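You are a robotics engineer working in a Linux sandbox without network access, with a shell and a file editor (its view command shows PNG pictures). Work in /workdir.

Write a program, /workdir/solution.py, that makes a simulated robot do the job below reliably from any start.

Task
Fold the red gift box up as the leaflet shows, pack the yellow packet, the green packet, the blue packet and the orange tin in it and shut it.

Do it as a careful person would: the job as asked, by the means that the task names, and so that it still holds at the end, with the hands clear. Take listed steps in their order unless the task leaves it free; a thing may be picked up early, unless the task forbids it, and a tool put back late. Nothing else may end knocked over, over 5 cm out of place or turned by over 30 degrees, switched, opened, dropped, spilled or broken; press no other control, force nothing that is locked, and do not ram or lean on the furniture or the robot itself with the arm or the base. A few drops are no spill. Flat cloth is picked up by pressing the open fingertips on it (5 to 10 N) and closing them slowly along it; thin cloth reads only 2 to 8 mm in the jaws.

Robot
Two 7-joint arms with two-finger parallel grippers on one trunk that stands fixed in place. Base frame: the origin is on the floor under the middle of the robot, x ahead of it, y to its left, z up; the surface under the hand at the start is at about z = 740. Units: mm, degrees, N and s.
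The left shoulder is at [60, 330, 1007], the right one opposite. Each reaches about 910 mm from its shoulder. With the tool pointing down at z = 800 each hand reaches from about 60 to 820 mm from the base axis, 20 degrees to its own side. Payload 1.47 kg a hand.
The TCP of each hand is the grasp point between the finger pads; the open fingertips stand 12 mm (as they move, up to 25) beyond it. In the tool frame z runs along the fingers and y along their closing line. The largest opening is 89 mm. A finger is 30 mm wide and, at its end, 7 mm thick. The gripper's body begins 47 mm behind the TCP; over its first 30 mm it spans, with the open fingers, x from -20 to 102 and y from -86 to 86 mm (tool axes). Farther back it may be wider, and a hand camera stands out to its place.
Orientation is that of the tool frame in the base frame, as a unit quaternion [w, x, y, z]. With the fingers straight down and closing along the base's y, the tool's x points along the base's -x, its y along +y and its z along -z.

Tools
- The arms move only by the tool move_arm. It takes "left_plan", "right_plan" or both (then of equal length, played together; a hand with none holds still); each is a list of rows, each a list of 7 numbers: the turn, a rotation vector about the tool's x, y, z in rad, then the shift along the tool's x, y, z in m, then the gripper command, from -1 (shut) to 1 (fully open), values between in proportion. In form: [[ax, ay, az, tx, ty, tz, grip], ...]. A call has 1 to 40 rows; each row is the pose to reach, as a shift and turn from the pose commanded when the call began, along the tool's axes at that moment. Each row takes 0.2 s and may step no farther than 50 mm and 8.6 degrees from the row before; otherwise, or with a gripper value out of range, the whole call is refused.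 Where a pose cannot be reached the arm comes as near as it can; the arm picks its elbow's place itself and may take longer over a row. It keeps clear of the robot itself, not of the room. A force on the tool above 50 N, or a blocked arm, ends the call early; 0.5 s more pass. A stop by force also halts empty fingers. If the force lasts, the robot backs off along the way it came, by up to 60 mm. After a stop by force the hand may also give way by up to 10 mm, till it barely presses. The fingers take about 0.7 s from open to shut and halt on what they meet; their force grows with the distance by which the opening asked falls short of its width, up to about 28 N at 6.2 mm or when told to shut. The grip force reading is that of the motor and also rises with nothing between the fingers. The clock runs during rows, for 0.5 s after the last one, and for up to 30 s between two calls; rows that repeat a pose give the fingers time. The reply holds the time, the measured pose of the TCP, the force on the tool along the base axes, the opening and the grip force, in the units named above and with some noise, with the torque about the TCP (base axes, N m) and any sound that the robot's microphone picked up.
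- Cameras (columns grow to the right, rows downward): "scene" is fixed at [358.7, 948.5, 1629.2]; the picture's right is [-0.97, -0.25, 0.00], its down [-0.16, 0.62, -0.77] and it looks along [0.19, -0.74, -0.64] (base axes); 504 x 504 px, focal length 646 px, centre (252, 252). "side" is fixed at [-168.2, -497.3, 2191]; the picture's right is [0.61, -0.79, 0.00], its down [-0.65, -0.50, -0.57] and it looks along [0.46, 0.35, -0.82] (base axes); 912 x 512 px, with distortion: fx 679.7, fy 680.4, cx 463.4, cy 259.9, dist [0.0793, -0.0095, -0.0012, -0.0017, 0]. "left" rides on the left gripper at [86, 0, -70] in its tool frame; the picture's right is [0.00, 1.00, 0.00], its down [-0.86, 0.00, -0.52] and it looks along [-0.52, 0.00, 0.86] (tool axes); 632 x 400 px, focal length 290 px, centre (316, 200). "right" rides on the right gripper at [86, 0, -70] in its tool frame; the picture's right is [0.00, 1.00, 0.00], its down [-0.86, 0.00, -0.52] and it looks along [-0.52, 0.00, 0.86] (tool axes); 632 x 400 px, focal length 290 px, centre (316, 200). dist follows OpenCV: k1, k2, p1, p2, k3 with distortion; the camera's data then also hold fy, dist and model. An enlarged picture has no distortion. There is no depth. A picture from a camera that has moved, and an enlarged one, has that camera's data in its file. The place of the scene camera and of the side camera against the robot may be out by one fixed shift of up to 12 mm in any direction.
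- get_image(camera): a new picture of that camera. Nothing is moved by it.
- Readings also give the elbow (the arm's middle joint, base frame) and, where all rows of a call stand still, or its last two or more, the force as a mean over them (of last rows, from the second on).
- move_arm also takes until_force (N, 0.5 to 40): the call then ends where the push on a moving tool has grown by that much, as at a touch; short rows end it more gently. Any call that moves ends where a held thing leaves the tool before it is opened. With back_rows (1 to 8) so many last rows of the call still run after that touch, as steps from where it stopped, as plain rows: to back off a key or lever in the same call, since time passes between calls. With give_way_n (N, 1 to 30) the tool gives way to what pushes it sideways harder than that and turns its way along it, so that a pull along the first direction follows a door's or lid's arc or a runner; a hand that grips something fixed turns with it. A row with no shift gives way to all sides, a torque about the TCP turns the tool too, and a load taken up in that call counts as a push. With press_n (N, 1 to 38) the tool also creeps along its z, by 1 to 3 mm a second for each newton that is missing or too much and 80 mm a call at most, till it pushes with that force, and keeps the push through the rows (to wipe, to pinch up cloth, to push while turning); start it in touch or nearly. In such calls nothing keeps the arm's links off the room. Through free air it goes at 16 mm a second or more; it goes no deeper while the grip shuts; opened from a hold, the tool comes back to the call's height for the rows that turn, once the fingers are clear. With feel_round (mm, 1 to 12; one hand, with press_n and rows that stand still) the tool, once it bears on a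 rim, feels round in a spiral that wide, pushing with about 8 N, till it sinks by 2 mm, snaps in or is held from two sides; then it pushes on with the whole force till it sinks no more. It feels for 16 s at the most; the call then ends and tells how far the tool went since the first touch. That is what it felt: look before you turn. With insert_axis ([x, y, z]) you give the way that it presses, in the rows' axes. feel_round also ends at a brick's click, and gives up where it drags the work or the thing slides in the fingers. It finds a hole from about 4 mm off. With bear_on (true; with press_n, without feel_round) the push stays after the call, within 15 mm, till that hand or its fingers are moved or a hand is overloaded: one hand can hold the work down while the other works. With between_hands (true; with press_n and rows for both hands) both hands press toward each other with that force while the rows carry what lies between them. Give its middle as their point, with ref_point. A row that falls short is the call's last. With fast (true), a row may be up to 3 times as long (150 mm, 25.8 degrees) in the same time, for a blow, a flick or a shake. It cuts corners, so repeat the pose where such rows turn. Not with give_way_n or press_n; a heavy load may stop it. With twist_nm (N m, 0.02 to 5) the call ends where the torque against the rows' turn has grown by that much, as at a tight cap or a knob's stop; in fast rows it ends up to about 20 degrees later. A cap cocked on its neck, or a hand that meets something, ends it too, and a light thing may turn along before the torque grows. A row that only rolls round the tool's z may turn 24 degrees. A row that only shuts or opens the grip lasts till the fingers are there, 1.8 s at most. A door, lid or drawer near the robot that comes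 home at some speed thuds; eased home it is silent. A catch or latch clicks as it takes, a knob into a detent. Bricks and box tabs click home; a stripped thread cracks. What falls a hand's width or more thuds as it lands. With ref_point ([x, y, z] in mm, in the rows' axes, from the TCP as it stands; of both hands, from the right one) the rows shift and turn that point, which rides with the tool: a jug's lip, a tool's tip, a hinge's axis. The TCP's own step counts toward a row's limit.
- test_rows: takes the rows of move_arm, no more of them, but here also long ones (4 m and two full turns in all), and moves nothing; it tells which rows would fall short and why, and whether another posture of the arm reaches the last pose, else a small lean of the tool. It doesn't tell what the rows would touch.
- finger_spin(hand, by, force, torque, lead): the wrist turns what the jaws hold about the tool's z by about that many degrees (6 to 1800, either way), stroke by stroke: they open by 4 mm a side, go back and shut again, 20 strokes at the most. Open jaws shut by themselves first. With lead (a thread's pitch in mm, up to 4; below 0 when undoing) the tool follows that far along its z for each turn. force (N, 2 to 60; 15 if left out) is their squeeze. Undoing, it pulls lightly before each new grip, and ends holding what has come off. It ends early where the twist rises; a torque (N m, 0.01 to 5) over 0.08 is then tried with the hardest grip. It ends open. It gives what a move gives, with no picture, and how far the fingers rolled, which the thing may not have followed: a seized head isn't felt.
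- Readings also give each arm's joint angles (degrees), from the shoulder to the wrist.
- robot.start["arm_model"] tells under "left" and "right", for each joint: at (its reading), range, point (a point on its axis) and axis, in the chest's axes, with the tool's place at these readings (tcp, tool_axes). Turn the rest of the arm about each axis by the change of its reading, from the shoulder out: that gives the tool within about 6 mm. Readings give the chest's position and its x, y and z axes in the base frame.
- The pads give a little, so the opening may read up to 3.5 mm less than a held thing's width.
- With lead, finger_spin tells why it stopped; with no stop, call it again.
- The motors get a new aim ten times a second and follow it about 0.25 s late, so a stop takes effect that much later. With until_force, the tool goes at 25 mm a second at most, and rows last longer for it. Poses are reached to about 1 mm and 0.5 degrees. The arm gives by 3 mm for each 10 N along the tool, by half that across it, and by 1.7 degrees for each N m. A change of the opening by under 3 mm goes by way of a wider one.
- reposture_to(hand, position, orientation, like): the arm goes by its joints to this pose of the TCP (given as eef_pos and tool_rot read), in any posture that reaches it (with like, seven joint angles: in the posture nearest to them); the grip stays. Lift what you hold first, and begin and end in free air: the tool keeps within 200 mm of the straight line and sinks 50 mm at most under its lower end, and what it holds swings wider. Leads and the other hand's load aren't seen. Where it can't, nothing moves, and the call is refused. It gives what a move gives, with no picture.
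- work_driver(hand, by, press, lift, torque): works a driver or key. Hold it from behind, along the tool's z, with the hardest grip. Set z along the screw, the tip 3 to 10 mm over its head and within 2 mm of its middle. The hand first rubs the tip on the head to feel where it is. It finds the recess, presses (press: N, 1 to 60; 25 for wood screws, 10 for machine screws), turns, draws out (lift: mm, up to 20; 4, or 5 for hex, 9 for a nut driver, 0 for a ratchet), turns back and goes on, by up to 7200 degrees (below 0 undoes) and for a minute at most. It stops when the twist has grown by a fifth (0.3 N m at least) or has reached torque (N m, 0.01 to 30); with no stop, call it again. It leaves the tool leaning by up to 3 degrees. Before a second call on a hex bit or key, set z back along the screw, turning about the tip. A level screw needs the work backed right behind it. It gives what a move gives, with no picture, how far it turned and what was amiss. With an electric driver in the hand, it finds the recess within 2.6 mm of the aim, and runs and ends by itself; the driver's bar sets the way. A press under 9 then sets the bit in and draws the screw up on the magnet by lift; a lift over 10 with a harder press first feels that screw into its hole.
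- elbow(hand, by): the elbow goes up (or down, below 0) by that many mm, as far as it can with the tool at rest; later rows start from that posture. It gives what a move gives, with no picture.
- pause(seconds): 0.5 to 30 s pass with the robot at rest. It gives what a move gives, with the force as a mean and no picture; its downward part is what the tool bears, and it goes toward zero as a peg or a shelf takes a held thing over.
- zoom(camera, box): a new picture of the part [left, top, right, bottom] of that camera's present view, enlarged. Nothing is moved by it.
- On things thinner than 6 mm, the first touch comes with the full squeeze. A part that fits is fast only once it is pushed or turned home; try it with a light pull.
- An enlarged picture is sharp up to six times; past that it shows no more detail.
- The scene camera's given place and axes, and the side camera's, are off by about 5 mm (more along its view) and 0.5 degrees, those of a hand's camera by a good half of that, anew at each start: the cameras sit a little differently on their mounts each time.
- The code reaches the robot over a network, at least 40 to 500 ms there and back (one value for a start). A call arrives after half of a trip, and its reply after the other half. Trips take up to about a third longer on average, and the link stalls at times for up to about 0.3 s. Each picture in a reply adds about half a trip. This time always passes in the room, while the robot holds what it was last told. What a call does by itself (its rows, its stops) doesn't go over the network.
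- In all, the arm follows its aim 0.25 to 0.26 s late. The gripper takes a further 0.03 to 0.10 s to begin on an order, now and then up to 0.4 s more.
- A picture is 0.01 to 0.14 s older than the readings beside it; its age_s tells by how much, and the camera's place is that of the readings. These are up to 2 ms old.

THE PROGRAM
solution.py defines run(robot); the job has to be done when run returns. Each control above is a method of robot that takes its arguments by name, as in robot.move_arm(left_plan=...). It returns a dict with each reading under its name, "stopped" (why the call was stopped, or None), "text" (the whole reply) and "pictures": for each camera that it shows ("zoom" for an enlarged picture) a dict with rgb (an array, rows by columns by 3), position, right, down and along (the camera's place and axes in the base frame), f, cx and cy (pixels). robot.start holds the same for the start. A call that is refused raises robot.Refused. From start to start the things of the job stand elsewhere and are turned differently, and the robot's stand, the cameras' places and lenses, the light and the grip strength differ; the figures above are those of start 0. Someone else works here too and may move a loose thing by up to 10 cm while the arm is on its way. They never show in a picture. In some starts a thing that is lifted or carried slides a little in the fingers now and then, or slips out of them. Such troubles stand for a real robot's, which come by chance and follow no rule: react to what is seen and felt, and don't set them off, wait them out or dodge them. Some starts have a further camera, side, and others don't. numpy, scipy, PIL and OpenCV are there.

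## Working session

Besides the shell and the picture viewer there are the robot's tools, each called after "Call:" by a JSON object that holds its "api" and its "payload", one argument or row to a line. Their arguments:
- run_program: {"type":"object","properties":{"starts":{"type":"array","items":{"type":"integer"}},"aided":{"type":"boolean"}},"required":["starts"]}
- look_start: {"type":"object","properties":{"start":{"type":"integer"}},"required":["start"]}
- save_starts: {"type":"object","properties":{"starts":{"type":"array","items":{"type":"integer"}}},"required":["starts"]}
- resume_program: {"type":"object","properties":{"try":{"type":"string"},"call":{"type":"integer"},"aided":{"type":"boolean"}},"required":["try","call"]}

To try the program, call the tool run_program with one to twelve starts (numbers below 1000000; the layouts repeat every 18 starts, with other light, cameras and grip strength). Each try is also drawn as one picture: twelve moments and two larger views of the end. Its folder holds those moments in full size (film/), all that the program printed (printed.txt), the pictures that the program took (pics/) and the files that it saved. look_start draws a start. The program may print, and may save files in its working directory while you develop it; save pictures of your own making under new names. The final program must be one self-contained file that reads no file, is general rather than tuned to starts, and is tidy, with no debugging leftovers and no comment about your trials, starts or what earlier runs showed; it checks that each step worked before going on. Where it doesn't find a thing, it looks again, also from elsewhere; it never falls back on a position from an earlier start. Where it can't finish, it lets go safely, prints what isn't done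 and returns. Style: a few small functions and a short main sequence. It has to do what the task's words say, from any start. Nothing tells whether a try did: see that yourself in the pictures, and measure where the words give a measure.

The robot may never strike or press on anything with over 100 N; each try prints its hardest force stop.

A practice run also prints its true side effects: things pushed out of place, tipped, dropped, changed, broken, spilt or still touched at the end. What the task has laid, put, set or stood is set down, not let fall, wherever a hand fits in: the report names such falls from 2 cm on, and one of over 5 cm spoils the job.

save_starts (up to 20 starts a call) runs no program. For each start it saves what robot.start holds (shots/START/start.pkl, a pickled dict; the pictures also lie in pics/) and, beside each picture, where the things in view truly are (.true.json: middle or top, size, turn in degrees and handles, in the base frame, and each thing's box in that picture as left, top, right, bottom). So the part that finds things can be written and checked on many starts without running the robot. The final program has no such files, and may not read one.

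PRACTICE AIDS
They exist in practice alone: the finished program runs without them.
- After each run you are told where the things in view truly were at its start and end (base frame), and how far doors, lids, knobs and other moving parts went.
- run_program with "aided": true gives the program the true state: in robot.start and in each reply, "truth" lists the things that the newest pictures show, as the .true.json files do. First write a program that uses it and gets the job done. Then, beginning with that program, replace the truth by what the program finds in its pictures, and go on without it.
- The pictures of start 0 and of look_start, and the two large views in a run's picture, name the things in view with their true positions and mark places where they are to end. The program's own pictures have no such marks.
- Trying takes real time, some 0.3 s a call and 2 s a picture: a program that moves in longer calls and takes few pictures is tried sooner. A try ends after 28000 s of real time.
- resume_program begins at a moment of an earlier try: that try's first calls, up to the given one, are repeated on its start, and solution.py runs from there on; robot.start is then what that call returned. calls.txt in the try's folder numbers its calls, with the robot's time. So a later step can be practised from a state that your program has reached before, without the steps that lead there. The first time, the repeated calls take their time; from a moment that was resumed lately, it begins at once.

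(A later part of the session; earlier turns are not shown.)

Call:
{"api": "run_program", "payload": {
  "starts": [0],
  "aided": true
}}

```text
start 0: the program ran to its end; ended at 13 s after 18 calls; force stops 0; side effects: none; picture: runs/003_start0/film.png
truly, at the start (base frame, mm): red gift box middle [554.0, 146.0, 741.0], turned -91.0 degrees; yellow packet middle [700.0, -90.0, 749.0], turned -161.0 degrees; red gift box inside top [556.0, 146.0, 743.0], turned -91.0 degrees; green packet middle [490.0, -92.0, 749.0], turned -72.0 degrees; blue packet middle [393.0, -120.0, 749.0], turned 62.0 degrees; orange tin middle [686.0, -182.0, 749.0], turned 95.0 degrees; herb basket middle [519.0, -275.0, 767.0], turned 90.0 degrees; spreader disc middle [414.0, -280.0, 748.0], turned 90.0 degrees; red gift box right front ear middle [457.0, 21.0, 741.0], turned to -0.0 degrees (shut 90.0, open 0.0); riser stem middle [634.0, -285.0, 822.0], turned 90.0 degrees; red gift box right side middle [552.0, 20.0, 741.0], turned to 0.0 degrees (shut 90.0, open 0.0); red gift box left front ear middle [461.0, 273.0, 741.0], turned to -0.0 degrees (shut 90.0, open 0.0); red gift box wall top middle [433.0, 148.0, 741.0], turned to -0.0 degrees (shut 90.0, open 0.0); red gift box front wall middle [460.0, 147.0, 741.0], turned to -0.0 degrees (shut 90.0, open 0.0); red gift box inner wall middle [405.0, 148.0, 741.0], turned to -0.0 degrees (shut 90.0, open 0.0); red tea plaque middle [384.0, -390.0, 766.0], turned -90.0 degrees
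truly, at the end (base frame, mm): red gift box middle [554.0, 146.0, 741.0], turned -91.0 degrees; yellow packet middle [700.0, -90.0, 749.0], turned -161.0 degrees; red gift box inside top [556.0, 146.0, 743.0], turned -91.0 degrees; green packet middle [490.0, -92.0, 749.0], turned -72.0 degrees; blue packet middle [393.0, -120.0, 749.0], turned 62.0 degrees; orange tin middle [686.0, -182.0, 749.0], turned 95.0 degrees; red gift box back wall middle [648.0, 144.0, 741.0], turned to -0.0 degrees (shut 90.0, open 0.0); red gift box left back ear middle [649.0, 270.0, 741.0], turned to 0.0 degrees (shut 90.0, open 0.0); red gift box lid middle [737.0, 143.0, 741.0], turned to -0.0 degrees (shut 90.0, open 0.0); red gift box left side middle [556.0, 272.0, 741.0], turned to 0.0 degrees (shut 90.0, open 0.0); red gift box right back ear middle [646.0, 19.0, 741.0], turned to 0.0 degrees (shut 90.0, open 0.0); red gift box right side middle [552.0, 20.0, 741.0], turned to 0.0 degrees (shut 90.0, open 0.0); red gift box front wall middle [460.0, 147.0, 741.0], turned to -0.0 degrees (shut 90.0, open 0.0); red gift box left lid wing middle [741.0, 258.0, 741.0], turned to 0.0 degrees (shut 90.0, open 0.0); red gift box wall top middle [433.0, 148.0, 741.0], turned to -0.0 degrees (shut 90.0, open 0.0); red gift box right lid wing middle [738.0, 28.0, 741.0], turned to 0.0 degrees (shut 90.0, open 0.0)
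truly, parts that move: red gift box right front ear turns from 90 (shut) to 0 (open) degrees: -0 at the start, -0 to -0 on the way, -0 at the end; red gift box right side turns from 90 (shut) to 0 (open) degrees: 0 at the start, 0 to 0 on the way, 0 at the end; red gift box left front ear turns from 90 (shut) to 0 (open) degrees: -0 at the start, -0 to -0 on the way, -0 at the end; red gift box wall top turns from 90 (shut) to 0 (open) degrees: -0 at the start, -0 to -0 on the way, -0 at the end; red gift box front wall turns from 90 (shut) to 0 (open) degrees: -0 at the start, -0 to -0 on the way, -0 at the end; red gift box inner wall turns from 90 (shut) to 0 (open) degrees: -0 at the start, -0 to -0 on the way, -0 at the end; red gift box right back ear turns from 90 (shut) to 0 (open) degrees: 0 at the start, 0 to 0 on the way, 0 at the end; red gift box right lid wing turns from 90 (shut) to 0 (open) degrees: 0 at the start, 0 to 0 on the way, 0 at the end
19.7, 1000.7]
left_tool_rot: [0.148, 0.002, 0.989, -0.001]
left_force: [0.0, -0.3, 0.2]
left_torque: [0.0, 0.01, 0.02]
left_finger_gap: 88.9
left_gripper_force: 0.0
left_joint angles: [41.8, 51.4, -34.7, 46.0, 21.2, 72.1, -161.7]
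left_elbow: [267.5, 183.1, 1157.6]
right_eef_pos: [440.0, -142.9, 1016.5]
right_tool_rot: [0.0, 0.0, 1.0, 0.0]
right_force: [0.1, -0.3, 0.5]
right_torque: [0.02, 0.01, 0.01]
right_finger_gap: 88.6
right_gripper_force: 0.2
right_joint angles: [83.4, -17.4, -51.0, 119.5, -14.1, 72.2, -141.9]
right_elbow: [94.3, -391.6, 1294.2]
left joints allow a turn about the tool's z of: [20.0, -340.0]
chest position: [-0.0, 0.1, 1006.7]
chest axes: [[1.0, 0.0, 0.0], [0.0, 1.0, 0.0], [0.0, 0.0, 1.0]]
time: 7.6
left_eef_pos: [708.4, 46.5, 999.4]
left_tool_rot: [0.058, 0.001, 0.998, -0.002]
left_force: [-0.1, -0.6, -0.5]
left_torque: [0.03, -0.03, 0.02]
left_finger_gap: 88.9
left_gripper_force: 0.0
left_joint angles: [31.7, 57.5, -28.0, 28.4, 21.6, 90.4, -161.5]
left_elbow: [305.5, 205.4, 1125.3]
left hand out of reach, approached as far as the arm can: row 2 (row 2: the arm is stretched; short by 9.0 mm and 3.0 degrees)
right_eef_pos: [440.0, -142.9, 1016.5]
right_tool_rot: [0.0, 0.0, 1.0, 0.0]
right_force: [0.7, -0.7, 0.5]
right_torque: [0.03, -0.01, 0.01]
right_finger_gap: 88.6
right_gripper_force: 0.1
right_joint angles: [83.4, -17.4, -51.0, 119.5, -14.1, 72.2, -141.9]
right_elbow: [94.3, -391.6, 1294.2]
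left joints allow a turn about the tool's z of: [10.0, -340.0]
chest position: [-0.0, 0.1, 1006.7]
chest axes: [[1.0, 0.0, 0.0], [0.0, 1.0, 0.0], [0.0, 0.0, 1.0]]
time: 12.7
left_eef_pos: [606.6, 149.6, 900.2]
left_tool_rot: [-0.269, 0.002, 0.963, 0.002]
left_force: [-0.6, 1.1, -0.4]
left_torque: [-0.03, 0.01, 0.03]
left_finger_gap: 88.9
left_gripper_force: 0.1
left_joint angles: [17.3, 67.0, -12.5, 23.6, 18.5, 120.4, -166.1]
left_elbow: [339.2, 255.6, 1075.2]
left hand out of reach, approached as far as the arm can: row 4 (row 4: the arm is stretched; short by 28.0 mm and 0.0 degrees)
right_eef_pos: [440.0, -142.8, 1016.4]
right_tool_rot: [0.0, -0.001, 1.0, 0.0]
right_force: [-0.1, 0.9, -0.7]
right_torque: [-0.01, 0.0, -0.02]
right_finger_gap: 88.6
right_gripper_force: 0.1
right_joint angles: [83.3, -17.4, -50.9, 119.5, -14.1, 72.2, -141.9]
right_elbow: [94.3, -391.6, 1294.2]
left joints allow a turn about the tool's z of: [10.0, -340.0]
chest position: [-0.0, 0.2, 1006.7]
chest axes: [[1.0, 0.0001, 0.0], [-0.0001, 1.0, 0.0], [0.0, 0.0, 1.0]]
```

```bash
cd /workdir; ls runs/003_start0/pics/*.png
```

```text
runs/003_start0/pics/000_left.png
runs/003_start0/pics/000_right.png
runs/003_start0/pics/000_scene.png
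runs/003_start0/pics/000_side.png
runs/003_start0/pics/002_left.png
runs/003_start0/pics/003_zoom.png
runs/003_start0/pics/006_left.png
runs/003_start0/pics/007_zoom.png
runs/003_start0/pics/008_zoom.png
runs/003_start0/pics/009_zoom.png
runs/003_start0/pics/010_zoom.png
runs/003_start0/pics/011_zoom.png
runs/003_start0/pics/013_left.png
runs/003_start0/pics/016_left.png
runs/003_start0/pics/017_zoom.png
runs/003_start0/pics/018_zoom.png
runs/003_start0/pics/020_left.png
```

View /workdir/runs/003_start0/pics/006_zoom.png

```text
The path /workdir/runs/003_start0/pics/006_zoom.png does not exist. Please provide a valid path.
```

```bash
cd /workdir; python3 -c "
from PIL import Image
im=Image.open('runs/003_start0/pics/007_zoom.png').rotate(180); print(im.size); im.resize((im.width*2,im.height*2),Image.LANCZOS).save('pics/leaf.png')"
```

```text
(632, 400)
```

View /workdir/pics/leaf.png

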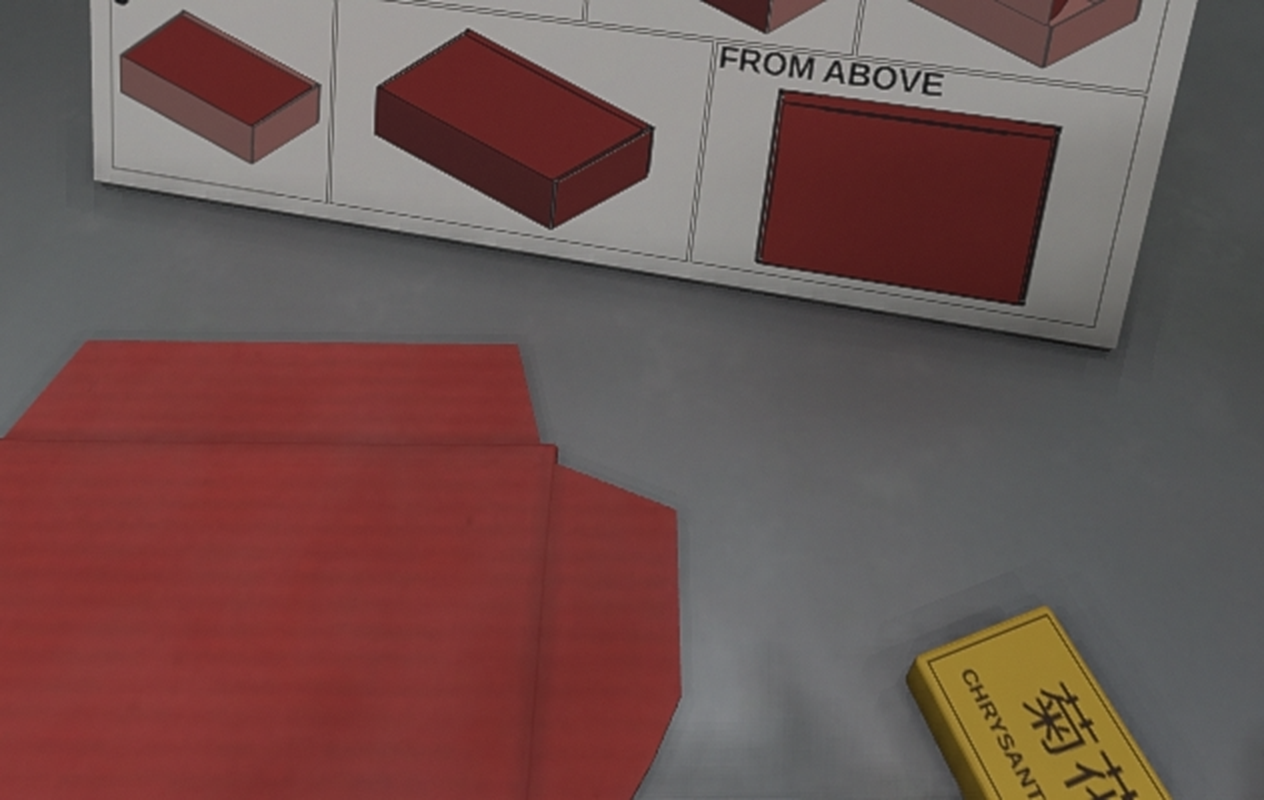

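View /workdir/runs/003_start0/pics/013_left.png

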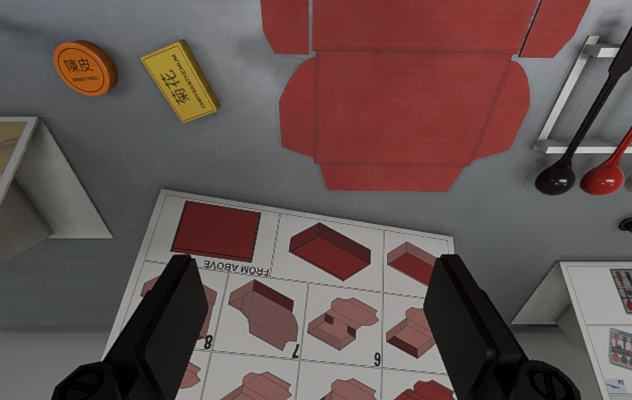

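View /workdir/runs/003_start0/pics/016_left.png

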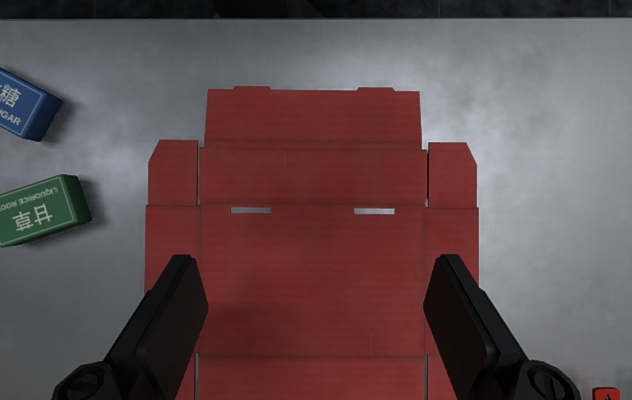

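```bash
cd /workdir; cat > solution.py <<'E'
import numpy as np
from scipy.spatial.transform import Rotation as R
def pose(r,h):
    q=r[h+'_tool_rot']; return np.array(r[h+'_eef_pos']), R.from_quat([q[1],q[2],q[3],q[0]])
def goto(robot,r,h,p,rot,g=1):
    p0,r0=pose(r,h)
    d=r0.inv().apply(np.array(p)-p0); a=(r0.inv()*rot).as_rotvec()
    n=int(max(np.linalg.norm(d)/30,np.degrees(np.linalg.norm(a))/7))+1
    rows=[list(a*k/n)+list(d*k/n/1000)+[g] for k in range(1,n+1)]
    return robot.move_arm(**{h+'_plan':rows})
DOWN=R.from_quat([0,1,0,0])
def run(robot):
    r=robot.start
    r=goto(robot,r,'left',[740,50,1020],DOWN*R.from_rotvec([0,-0.8,0]),1)
    robot.get_image(camera='left')
    for b in [[160,20,470,240],[170,30,330,130],[300,30,460,130],[170,110,330,210],[300,110,460,210]]:
        robot.zoom(camera='left',box=b)
    r=goto(robot,r,'left',[550,146,1000],DOWN*R.from_rotvec([0,0.1,0]),1)
    robot.get_image(camera='left')
    r=goto(robot,r,'left',[500,146,850],DOWN*R.from_rotvec([0,0.3,0]),1)
    robot.get_image(camera='left')
    r=goto(robot,r,'left',[700,146,850],DOWN*R.from_rotvec([0,0.1,0]),-1)
    robot.get_image(camera='left')
    r=goto(robot,r,'left',[700,146,850],DOWN*R.from_rotvec([0,0.1,0]),-1)
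    robot.get_image(camera='left')
    robot.zoom(camera='scene',box=[130,200,290,360])
    robot.zoom(camera='side',box=[380,130,560,280])
E
```

```text
(no output)
```

Call:
{"api": "run_program", "payload": {
  "starts": [0],
  "aided": true
}}

```text
start 0: the program ran to its end; ended at 12 s after 17 calls; force stops 0; side effects: none; picture: runs/004_start0/film.png
truly, at the start (base frame, mm): red gift box middle [554.0, 146.0, 741.0], turned -91.0 degrees; yellow packet middle [700.0, -90.0, 749.0], turned -161.0 degrees; red gift box inside top [556.0, 146.0, 743.0], turned -91.0 degrees; green packet middle [490.0, -92.0, 749.0], turned -72.0 degrees; blue packet middle [393.0, -120.0, 749.0], turned 62.0 degrees; orange tin middle [686.0, -182.0, 749.0], turned 95.0 degrees; herb basket middle [519.0, -275.0, 767.0], turned 90.0 degrees; spreader disc middle [414.0, -280.0, 748.0], turned 90.0 degrees; red gift box right front ear middle [457.0, 21.0, 741.0], turned to -0.0 degrees (shut 90.0, open 0.0); riser stem middle [634.0, -285.0, 822.0], turned 90.0 degrees; red gift box right side middle [552.0, 20.0, 741.0], turned to 0.0 degrees (shut 90.0, open 0.0); red gift box left front ear middle [461.0, 273.0, 741.0], turned to -0.0 degrees (shut 90.0, open 0.0); red gift box wall top middle [433.0, 148.0, 741.0], turned to -0.0 degrees (shut 90.0, open 0.0); red gift box front wall middle [460.0, 147.0, 741.0], turned to -0.0 degrees (shut 90.0, open 0.0); red gift box inner wall middle [405.0, 148.0, 741.0], turned to -0.0 degrees (shut 90.0, open 0.0); red tea plaque middle [384.0, -390.0, 766.0], turned -90.0 degrees
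truly, at the end (base frame, mm): red gift box middle [554.0, 146.0, 741.0], turned -91.0 degrees; yellow packet middle [700.0, -90.0, 749.0], turned -161.0 degrees; red gift box inside top [556.0, 146.0, 743.0], turned -91.0 degrees; green packet middle [490.0, -92.0, 749.0], turned -72.0 degrees; blue packet middle [393.0, -120.0, 749.0], turned 62.0 degrees; orange tin middle [686.0, -182.0, 749.0], turned 95.0 degrees; red gift box lid middle [737.0, 143.0, 741.0], turned to -0.0 degrees (shut 90.0, open 0.0); red gift box back wall middle [648.0, 144.0, 741.0], turned to -0.0 degrees (shut 90.0, open 0.0); red gift box left lid wing middle [741.0, 258.0, 741.0], turned to 0.0 degrees (shut 90.0, open 0.0); red gift box lid flap middle [821.0, 142.0, 741.0], turned to 0.0 degrees (shut 90.0, open 0.0); red gift box right lid wing middle [738.0, 28.0, 741.0], turned to 0.0 degrees (shut 90.0, open 0.0); red gift box left back ear middle [649.0, 270.0, 741.0], turned to 0.0 degrees (shut 90.0, open 0.0); red gift box right back ear middle [646.0, 19.0, 741.0], turned to 0.0 degrees (shut 90.0, open 0.0); brown dosing spoon middle [734.0, 333.0, 774.0], turned 0.0 degrees; red gift box left side middle [556.0, 272.0, 741.0], turned to 0.0 degrees (shut 90.0, open 0.0); red gift box right side middle [552.0, 20.0, 741.0], turned to 0.0 degrees (shut 90.0, open 0.0)
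truly, parts that move: red gift box right front ear turns from 90 (shut) to 0 (open) degrees: -0 at the start, -0 to -0 on the way, -0 at the end; red gift box right side turns from 90 (shut) to 0 (open) degrees: 0 at the start, 0 to 0 on the way, 0 at the end; red gift box left front ear turns from 90 (shut) to 0 (open) degrees: -0 at the start, -0 to -0 on the way, -0 at the end; red gift box wall top turns from 90 (shut) to 0 (open) degrees: -0 at the start, -0 to -0 on the way, -0 at the end; red gift box front wall turns from 90 (shut) to 0 (open) degrees: -0 at the start, -0 to -0 on the way, -0 at the end; red gift box inner wall turns from 90 (shut) to 0 (open) degrees: -0 at the start, -0 to -0 on the way, -0 at the end; red gift box right lid wing turns from 90 (shut) to 0 (open) degrees: 0 at the start, 0 to 0 on the way, 0 at the end; red gift box lid turns from 90 (shut) to 0 (open) degrees: -0 at the start, -0 to -0 on the way, -0 at the end
```

```bash
cd /workdir; ls runs/004_start0/pics/*.png; python3 -c "
from PIL import Image
im=Image.open('runs/004_start0/pics/003_zoom.png').rotate(180); print(im.size); im.resize((im.width*2,im.height*2),Image.LANCZOS).save('pics/leaf.png')"
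```

```text
runs/004_start0/pics/000_left.png
runs/004_start0/pics/000_right.png
runs/004_start0/pics/000_scene.png
runs/004_start0/pics/000_side.png
runs/004_start0/pics/002_left.png
runs/004_start0/pics/003_zoom.png
runs/004_start0/pics/004_zoom.png
runs/004_start0/pics/005_zoom.png
runs/004_start0/pics/006_zoom.png
runs/004_start0/pics/007_zoom.png
runs/004_start0/pics/010_left.png
runs/004_start0/pics/012_left.png
runs/004_start0/pics/014_left.png
runs/004_start0/pics/017_left.png
runs/004_start0/pics/018_zoom.png
runs/004_start0/pics/019_zoom.png
(632, 400)
```

View /workdir/pics/leaf.png

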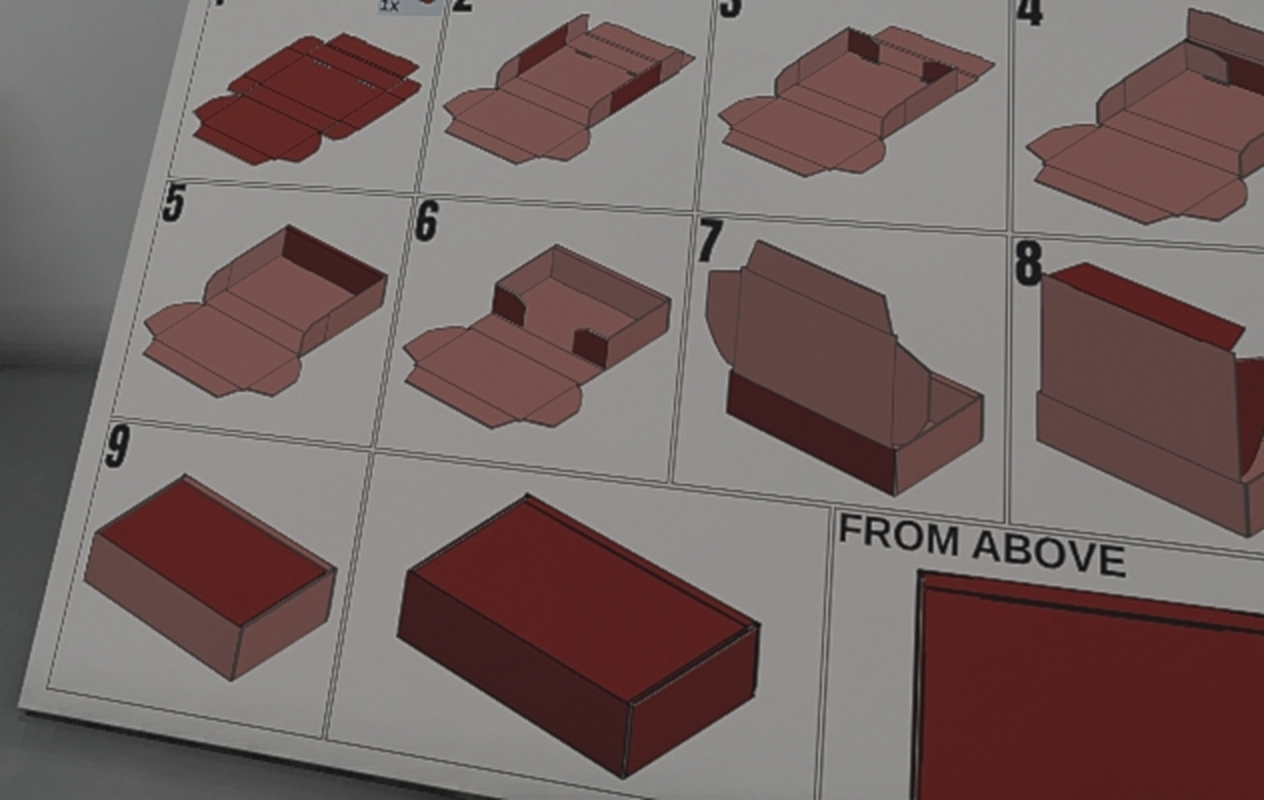

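View /workdir/runs/004_start0/pics/010_left.png

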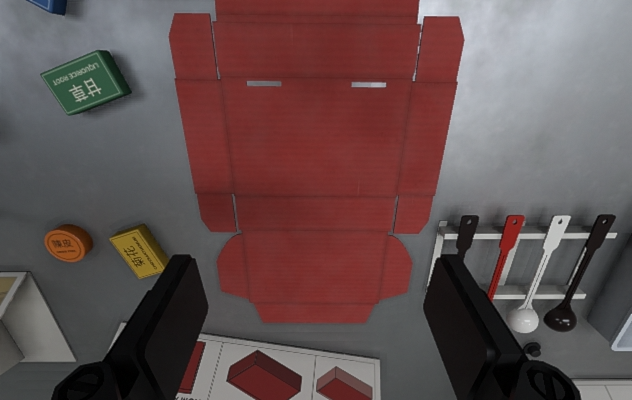

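View /workdir/runs/004_start0/pics/012_left.png

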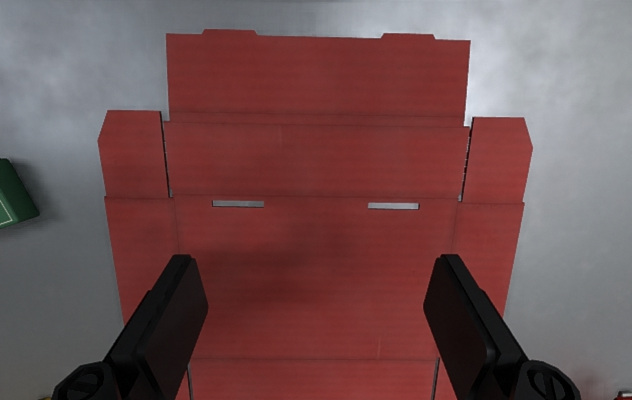

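View /workdir/runs/004_start0/pics/017_left.png

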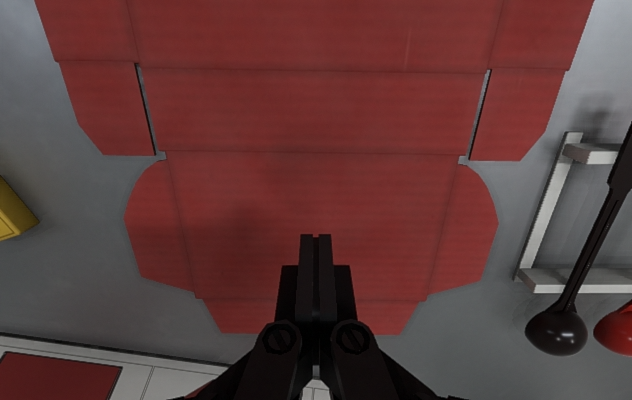

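View /workdir/runs/004_start0/pics/018_zoom.png

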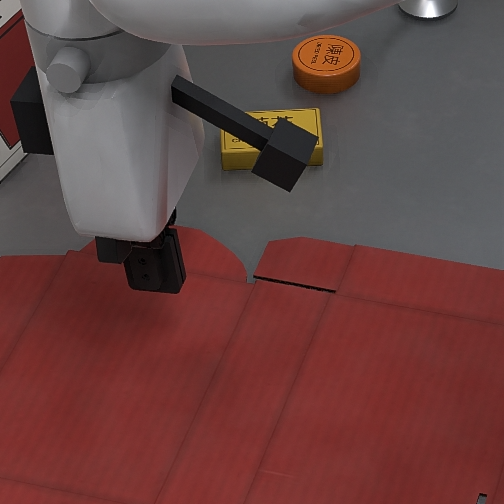

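View /workdir/runs/004_start0/pics/019_zoom.png

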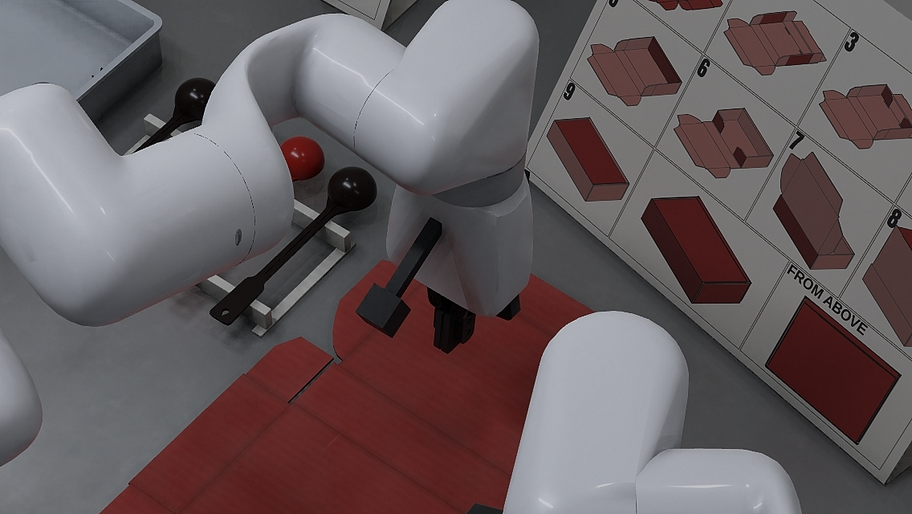

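```bash
cd /workdir; mkdir -p tools; cat > tools/u.py <<'E'
import json,pickle,numpy as np,cv2
from PIL import Image
def loadpic(path):
    d=json.load(open(path.replace('.png','.json'))); d['rgb']=np.array(Image.open(path).convert('RGB')); return d
def project(c,P):
    P=np.asarray(P,float)-np.array(c['position'])
    x=P@np.array(c['right']);y=P@np.array(c['down']);z=P@np.array(c['along'])
    x=x/z;y=y/z
    if c.get('dist') is not None:
        k1,k2,p1,p2,k3=c['dist'];r2=x*x+y*y;k=1+k1*r2+k2*r2*r2+k3*r2**3
        x,y=x*k+2*p1*x*y+p2*(r2+2*x*x),y*k+p1*(r2+2*y*y)+2*p2*x*y
    u=c['cx']+c['f']*x-0.5;v=c['cy']+c.get('fy',c['f'])*y-0.5
    return np.stack([np.where(z>0,u,-1),np.where(z>0,v,-1)],-1)
def ortho(c,ctr,yaw,xr,yr,s,z=743):
    xs=np.arange(xr[0],xr[1],1/s);ys=np.arange(yr[1],yr[0],-1/s)
    X,Y=np.meshgrid(xs,ys);a=np.radians(yaw)
    P=np.stack([ctr[0]+X*np.cos(a)-Y*np.sin(a),ctr[1]+X*np.sin(a)+Y*np.cos(a),0*X+z],-1)
    uv=project(c,P).astype(np.float32)
    return cv2.remap(c['rgb'],uv[...,0],uv[...,1],cv2.INTER_LINEAR)
def truth(i):
    seen={}
    for c in ['left','right','scene','side']:
        try: d=json.load(open(f'/workdir/shots/{i}/pics/000_{c}.true.json'))
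        except: continue
        for t in d['things']: seen.setdefault(t['name'],t)
    return seen
E
python3 - <<'E'
import sys; sys.path.insert(0,'tools')
from u import *
ims=[]
for i in range(18):
    s=pickle.load(open(f'shots/{i}/start.pkl','rb'))
    t=truth(i)
    a=ortho(s['pictures']['scene'],[0,0],-90,[-600,500],[150,1050],0.35).astype(float)
    b=ortho(s['pictures']['side'],[0,0],-90,[-600,500],[150,1050],0.35).astype(float)
    im=np.clip(b*1.6,0,255).astype(np.uint8)
    for h in ['right','left']:
        c=ortho(s['pictures'][h],[0,0],-90,[-600,500],[150,1050],0.35)
        m=c.max(-1)>45
        m=cv2.erode(m.astype(np.uint8),np.ones((3,3)))>0
        im[m]=c[m]
    cv2.putText(im,str(i),(5,20),0,0.7,(255,255,0),2)
    ims.append(im)
Image.fromarray(np.vstack([np.hstack(ims[k:k+3]) for k in range(0,9,3)])).save('pics/lay1.png')
Image.fromarray(np.vstack([np.hstack(ims[k:k+3]) for k in range(9,18,3)])).save('pics/lay2.png')
# hinge geometry in the box frame
import collections
G=collections.defaultdict(list)
for i in range(18):
    t=truth(i); b=t['red gift box']; a=np.radians(b['yaw']); Rm=np.array([[np.cos(a),-np.sin(a),0],[np.sin(a),np.cos(a),0],[0,0,1]])
    for n,p in t.items():
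        if 'pivot' in p:
            G[n].append(np.r_[(np.array(p['centre'])-b['centre'])@Rm,(np.array(p['pivot'])-b['centre'])@Rm,np.array(p['axis'])@Rm, (np.array(p.get('handles',[b['centre']])[0])-b['centre'])@Rm])
for n,v in G.items(): print(n[13:].ljust(16),len(v),np.round(np.mean(v,0),1).tolist())
E
```

```text
right front ear  11 [126.1, -95.0, 0.0, 127.0, -65.6, 0.0, -1.0, 0.0, 0.0, 121.8, -117.5, 0.0]
right side       7 [126.2, -0.0, 0.0, 101.4, 0.1, 0.0, -0.0, -1.0, 0.0, 0.0, 0.0, 0.0]
left front ear   14 [-125.9, -94.8, 0.0, -126.8, -65.7, 0.0, -1.0, 0.0, 0.0, -116.1, -117.8, 0.0]
wall top         14 [-0.1, -121.7, 0.0, -0.1, -117.9, 0.0, -1.0, 0.0, 0.0, 0.0, 0.0, 0.0]
front wall       15 [0.1, -93.8, 0.0, 0.0, -68.9, 0.0, -1.0, 0.0, 0.0, 0.0, 0.0, 0.0]
inner wall       14 [-0.2, -149.0, 0.0, -0.3, -124.9, 0.0, -1.0, 0.0, 0.0, -0.2, -165.2, 0.0]
left side        15 [-126.0, 0.1, 0.0, -101.5, 0.0, 0.0, 0.0, 1.0, 0.0, 0.0, 0.0, 0.0]
back wall        11 [0.1, 93.7, 0.0, 0.1, 69.1, 0.0, 1.0, -0.0, 0.0, 0.0, 0.0, 0.0]
right back ear   3 [125.5, 93.6, 0.0, 126.3, 66.2, 0.0, 1.0, 0.0, 0.0, 121.5, 114.4, 0.0]
lid              4 [-0.6, 182.2, 0.0, -0.4, 118.2, 0.0, 1.0, 0.0, 0.0, 0.0, 0.0, 0.0]
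left back ear    10 [-125.8, 93.3, 0.0, -126.5, 65.9, 0.0, 1.0, -0.0, 0.0, -115.9, 114.5, 0.0]
right lid wing   3 [114.8, 185.5, 0.0, 96.3, 182.6, 0.0, 0.0, -1.0, 0.0, 129.3, 197.2, 0.0]
left lid wing    3 [-115.8, 184.7, 0.0, -97.1, 182.1, 0.0, -0.0, 1.0, 0.0, -130.1, 196.4, 0.0]
lid flap         1 [1.3, 266.3, 0.0, 1.7, 246.3, 0.0, 1.0, -0.0, 0.0, 1.5, 279.1, 0.0]
```

View /workdir/pics/lay1.png

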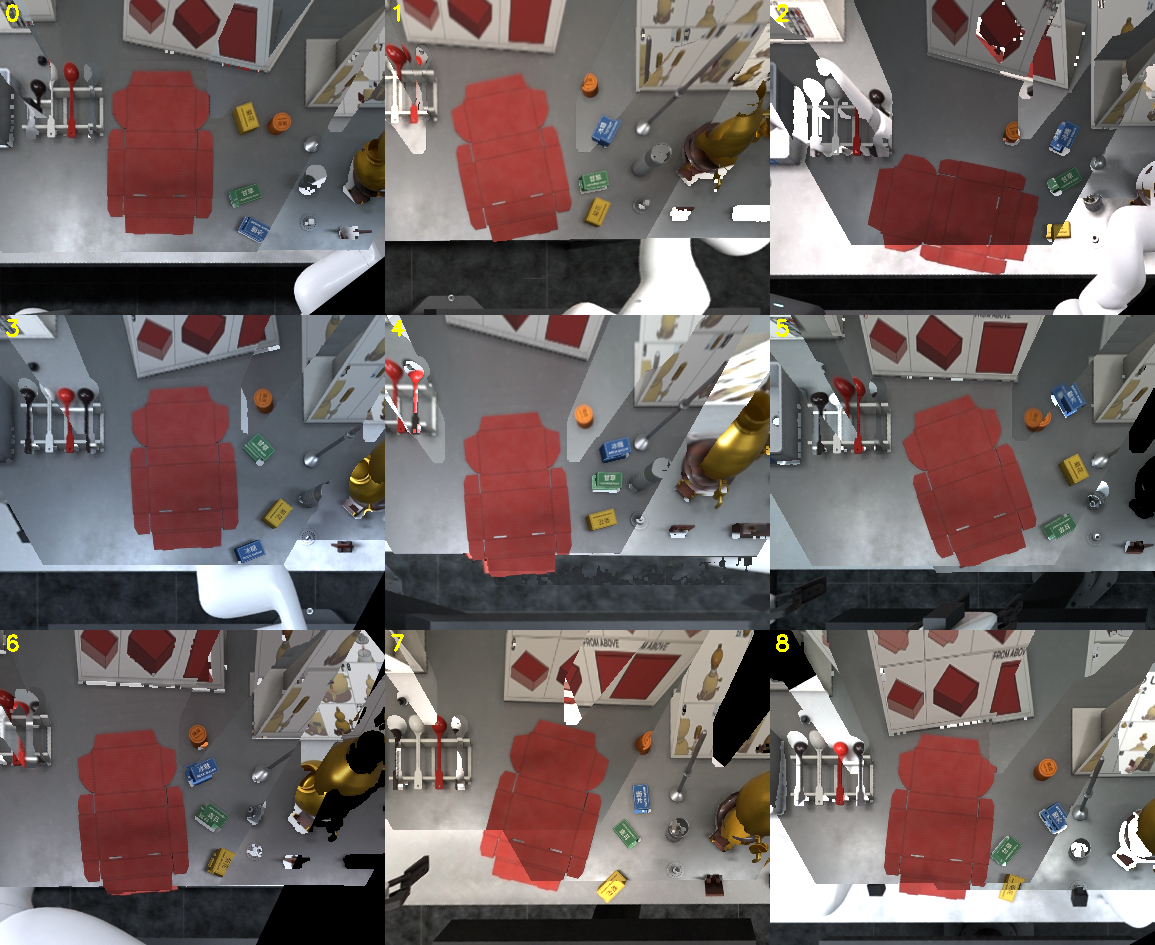

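View /workdir/pics/lay2.png

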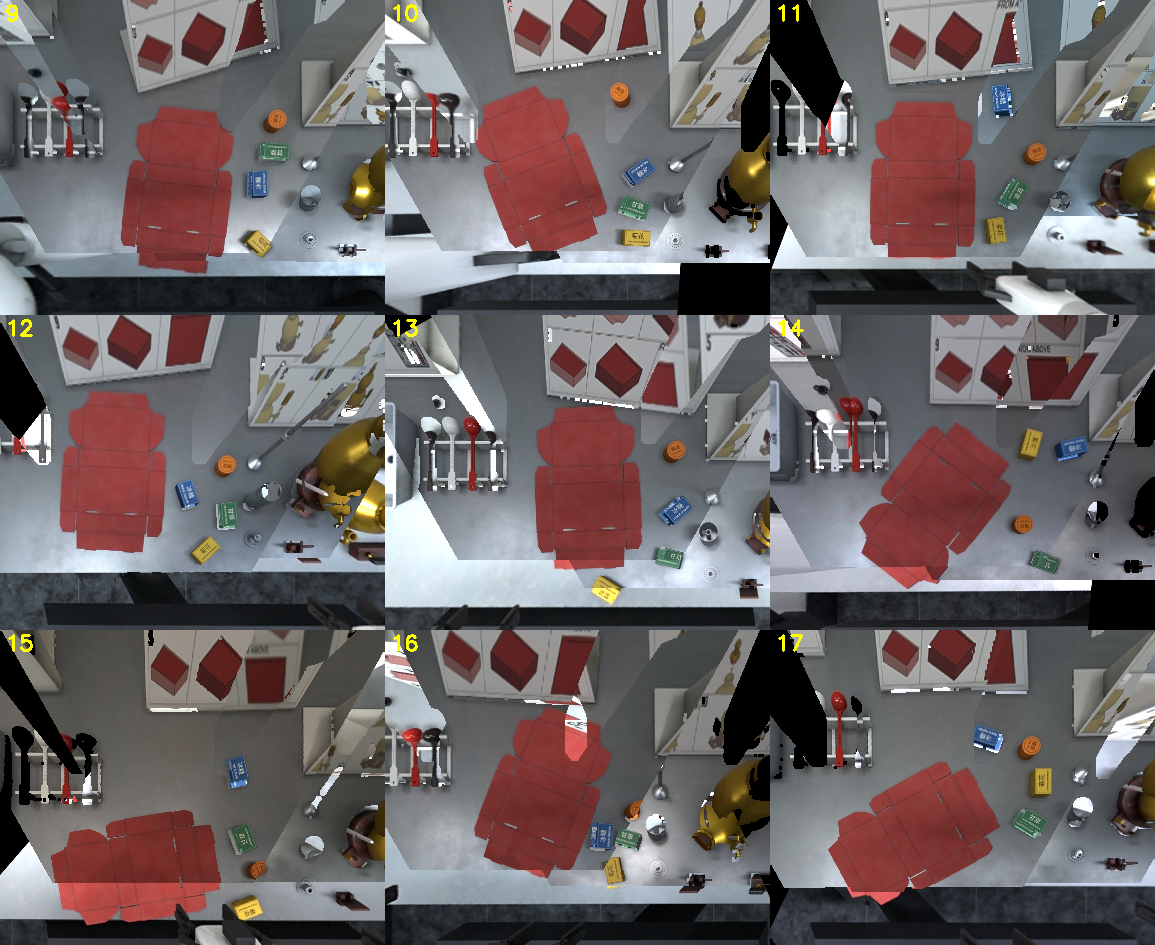

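```bash
cd /workdir; python3 - <<'E'
import sys; sys.path.insert(0,'tools')
from u import *
a=ortho(loadpic('runs/004_start0/pics/012_left.png'),[554,146],-91,[-170,170],[-190,70],3)
b=ortho(loadpic('runs/004_start0/pics/017_left.png'),[554,146],-91,[-170,170],[50,310],3)
for im,y1,n in [(a,70,'a'),(b,310,'b')]:
    im=im.copy()
    for x in range(-160,170,20):
        cv2.line(im,((x+170)*3,0),((x+170)*3,8),(255,255,0),1); cv2.putText(im,str(x),((x+170)*3-12,20),0,0.35,(255,255,0),1)
    for y in range(y1-250,y1,20):
        cv2.line(im,(0,(y1-y)*3),(8,(y1-y)*3),(255,255,0),1); cv2.putText(im,str(y),(10,(y1-y)*3+4),0,0.35,(255,255,0),1)
    Image.fromarray(im).save(f'pics/o{n}.png')
E
```

```text
(no output)
```

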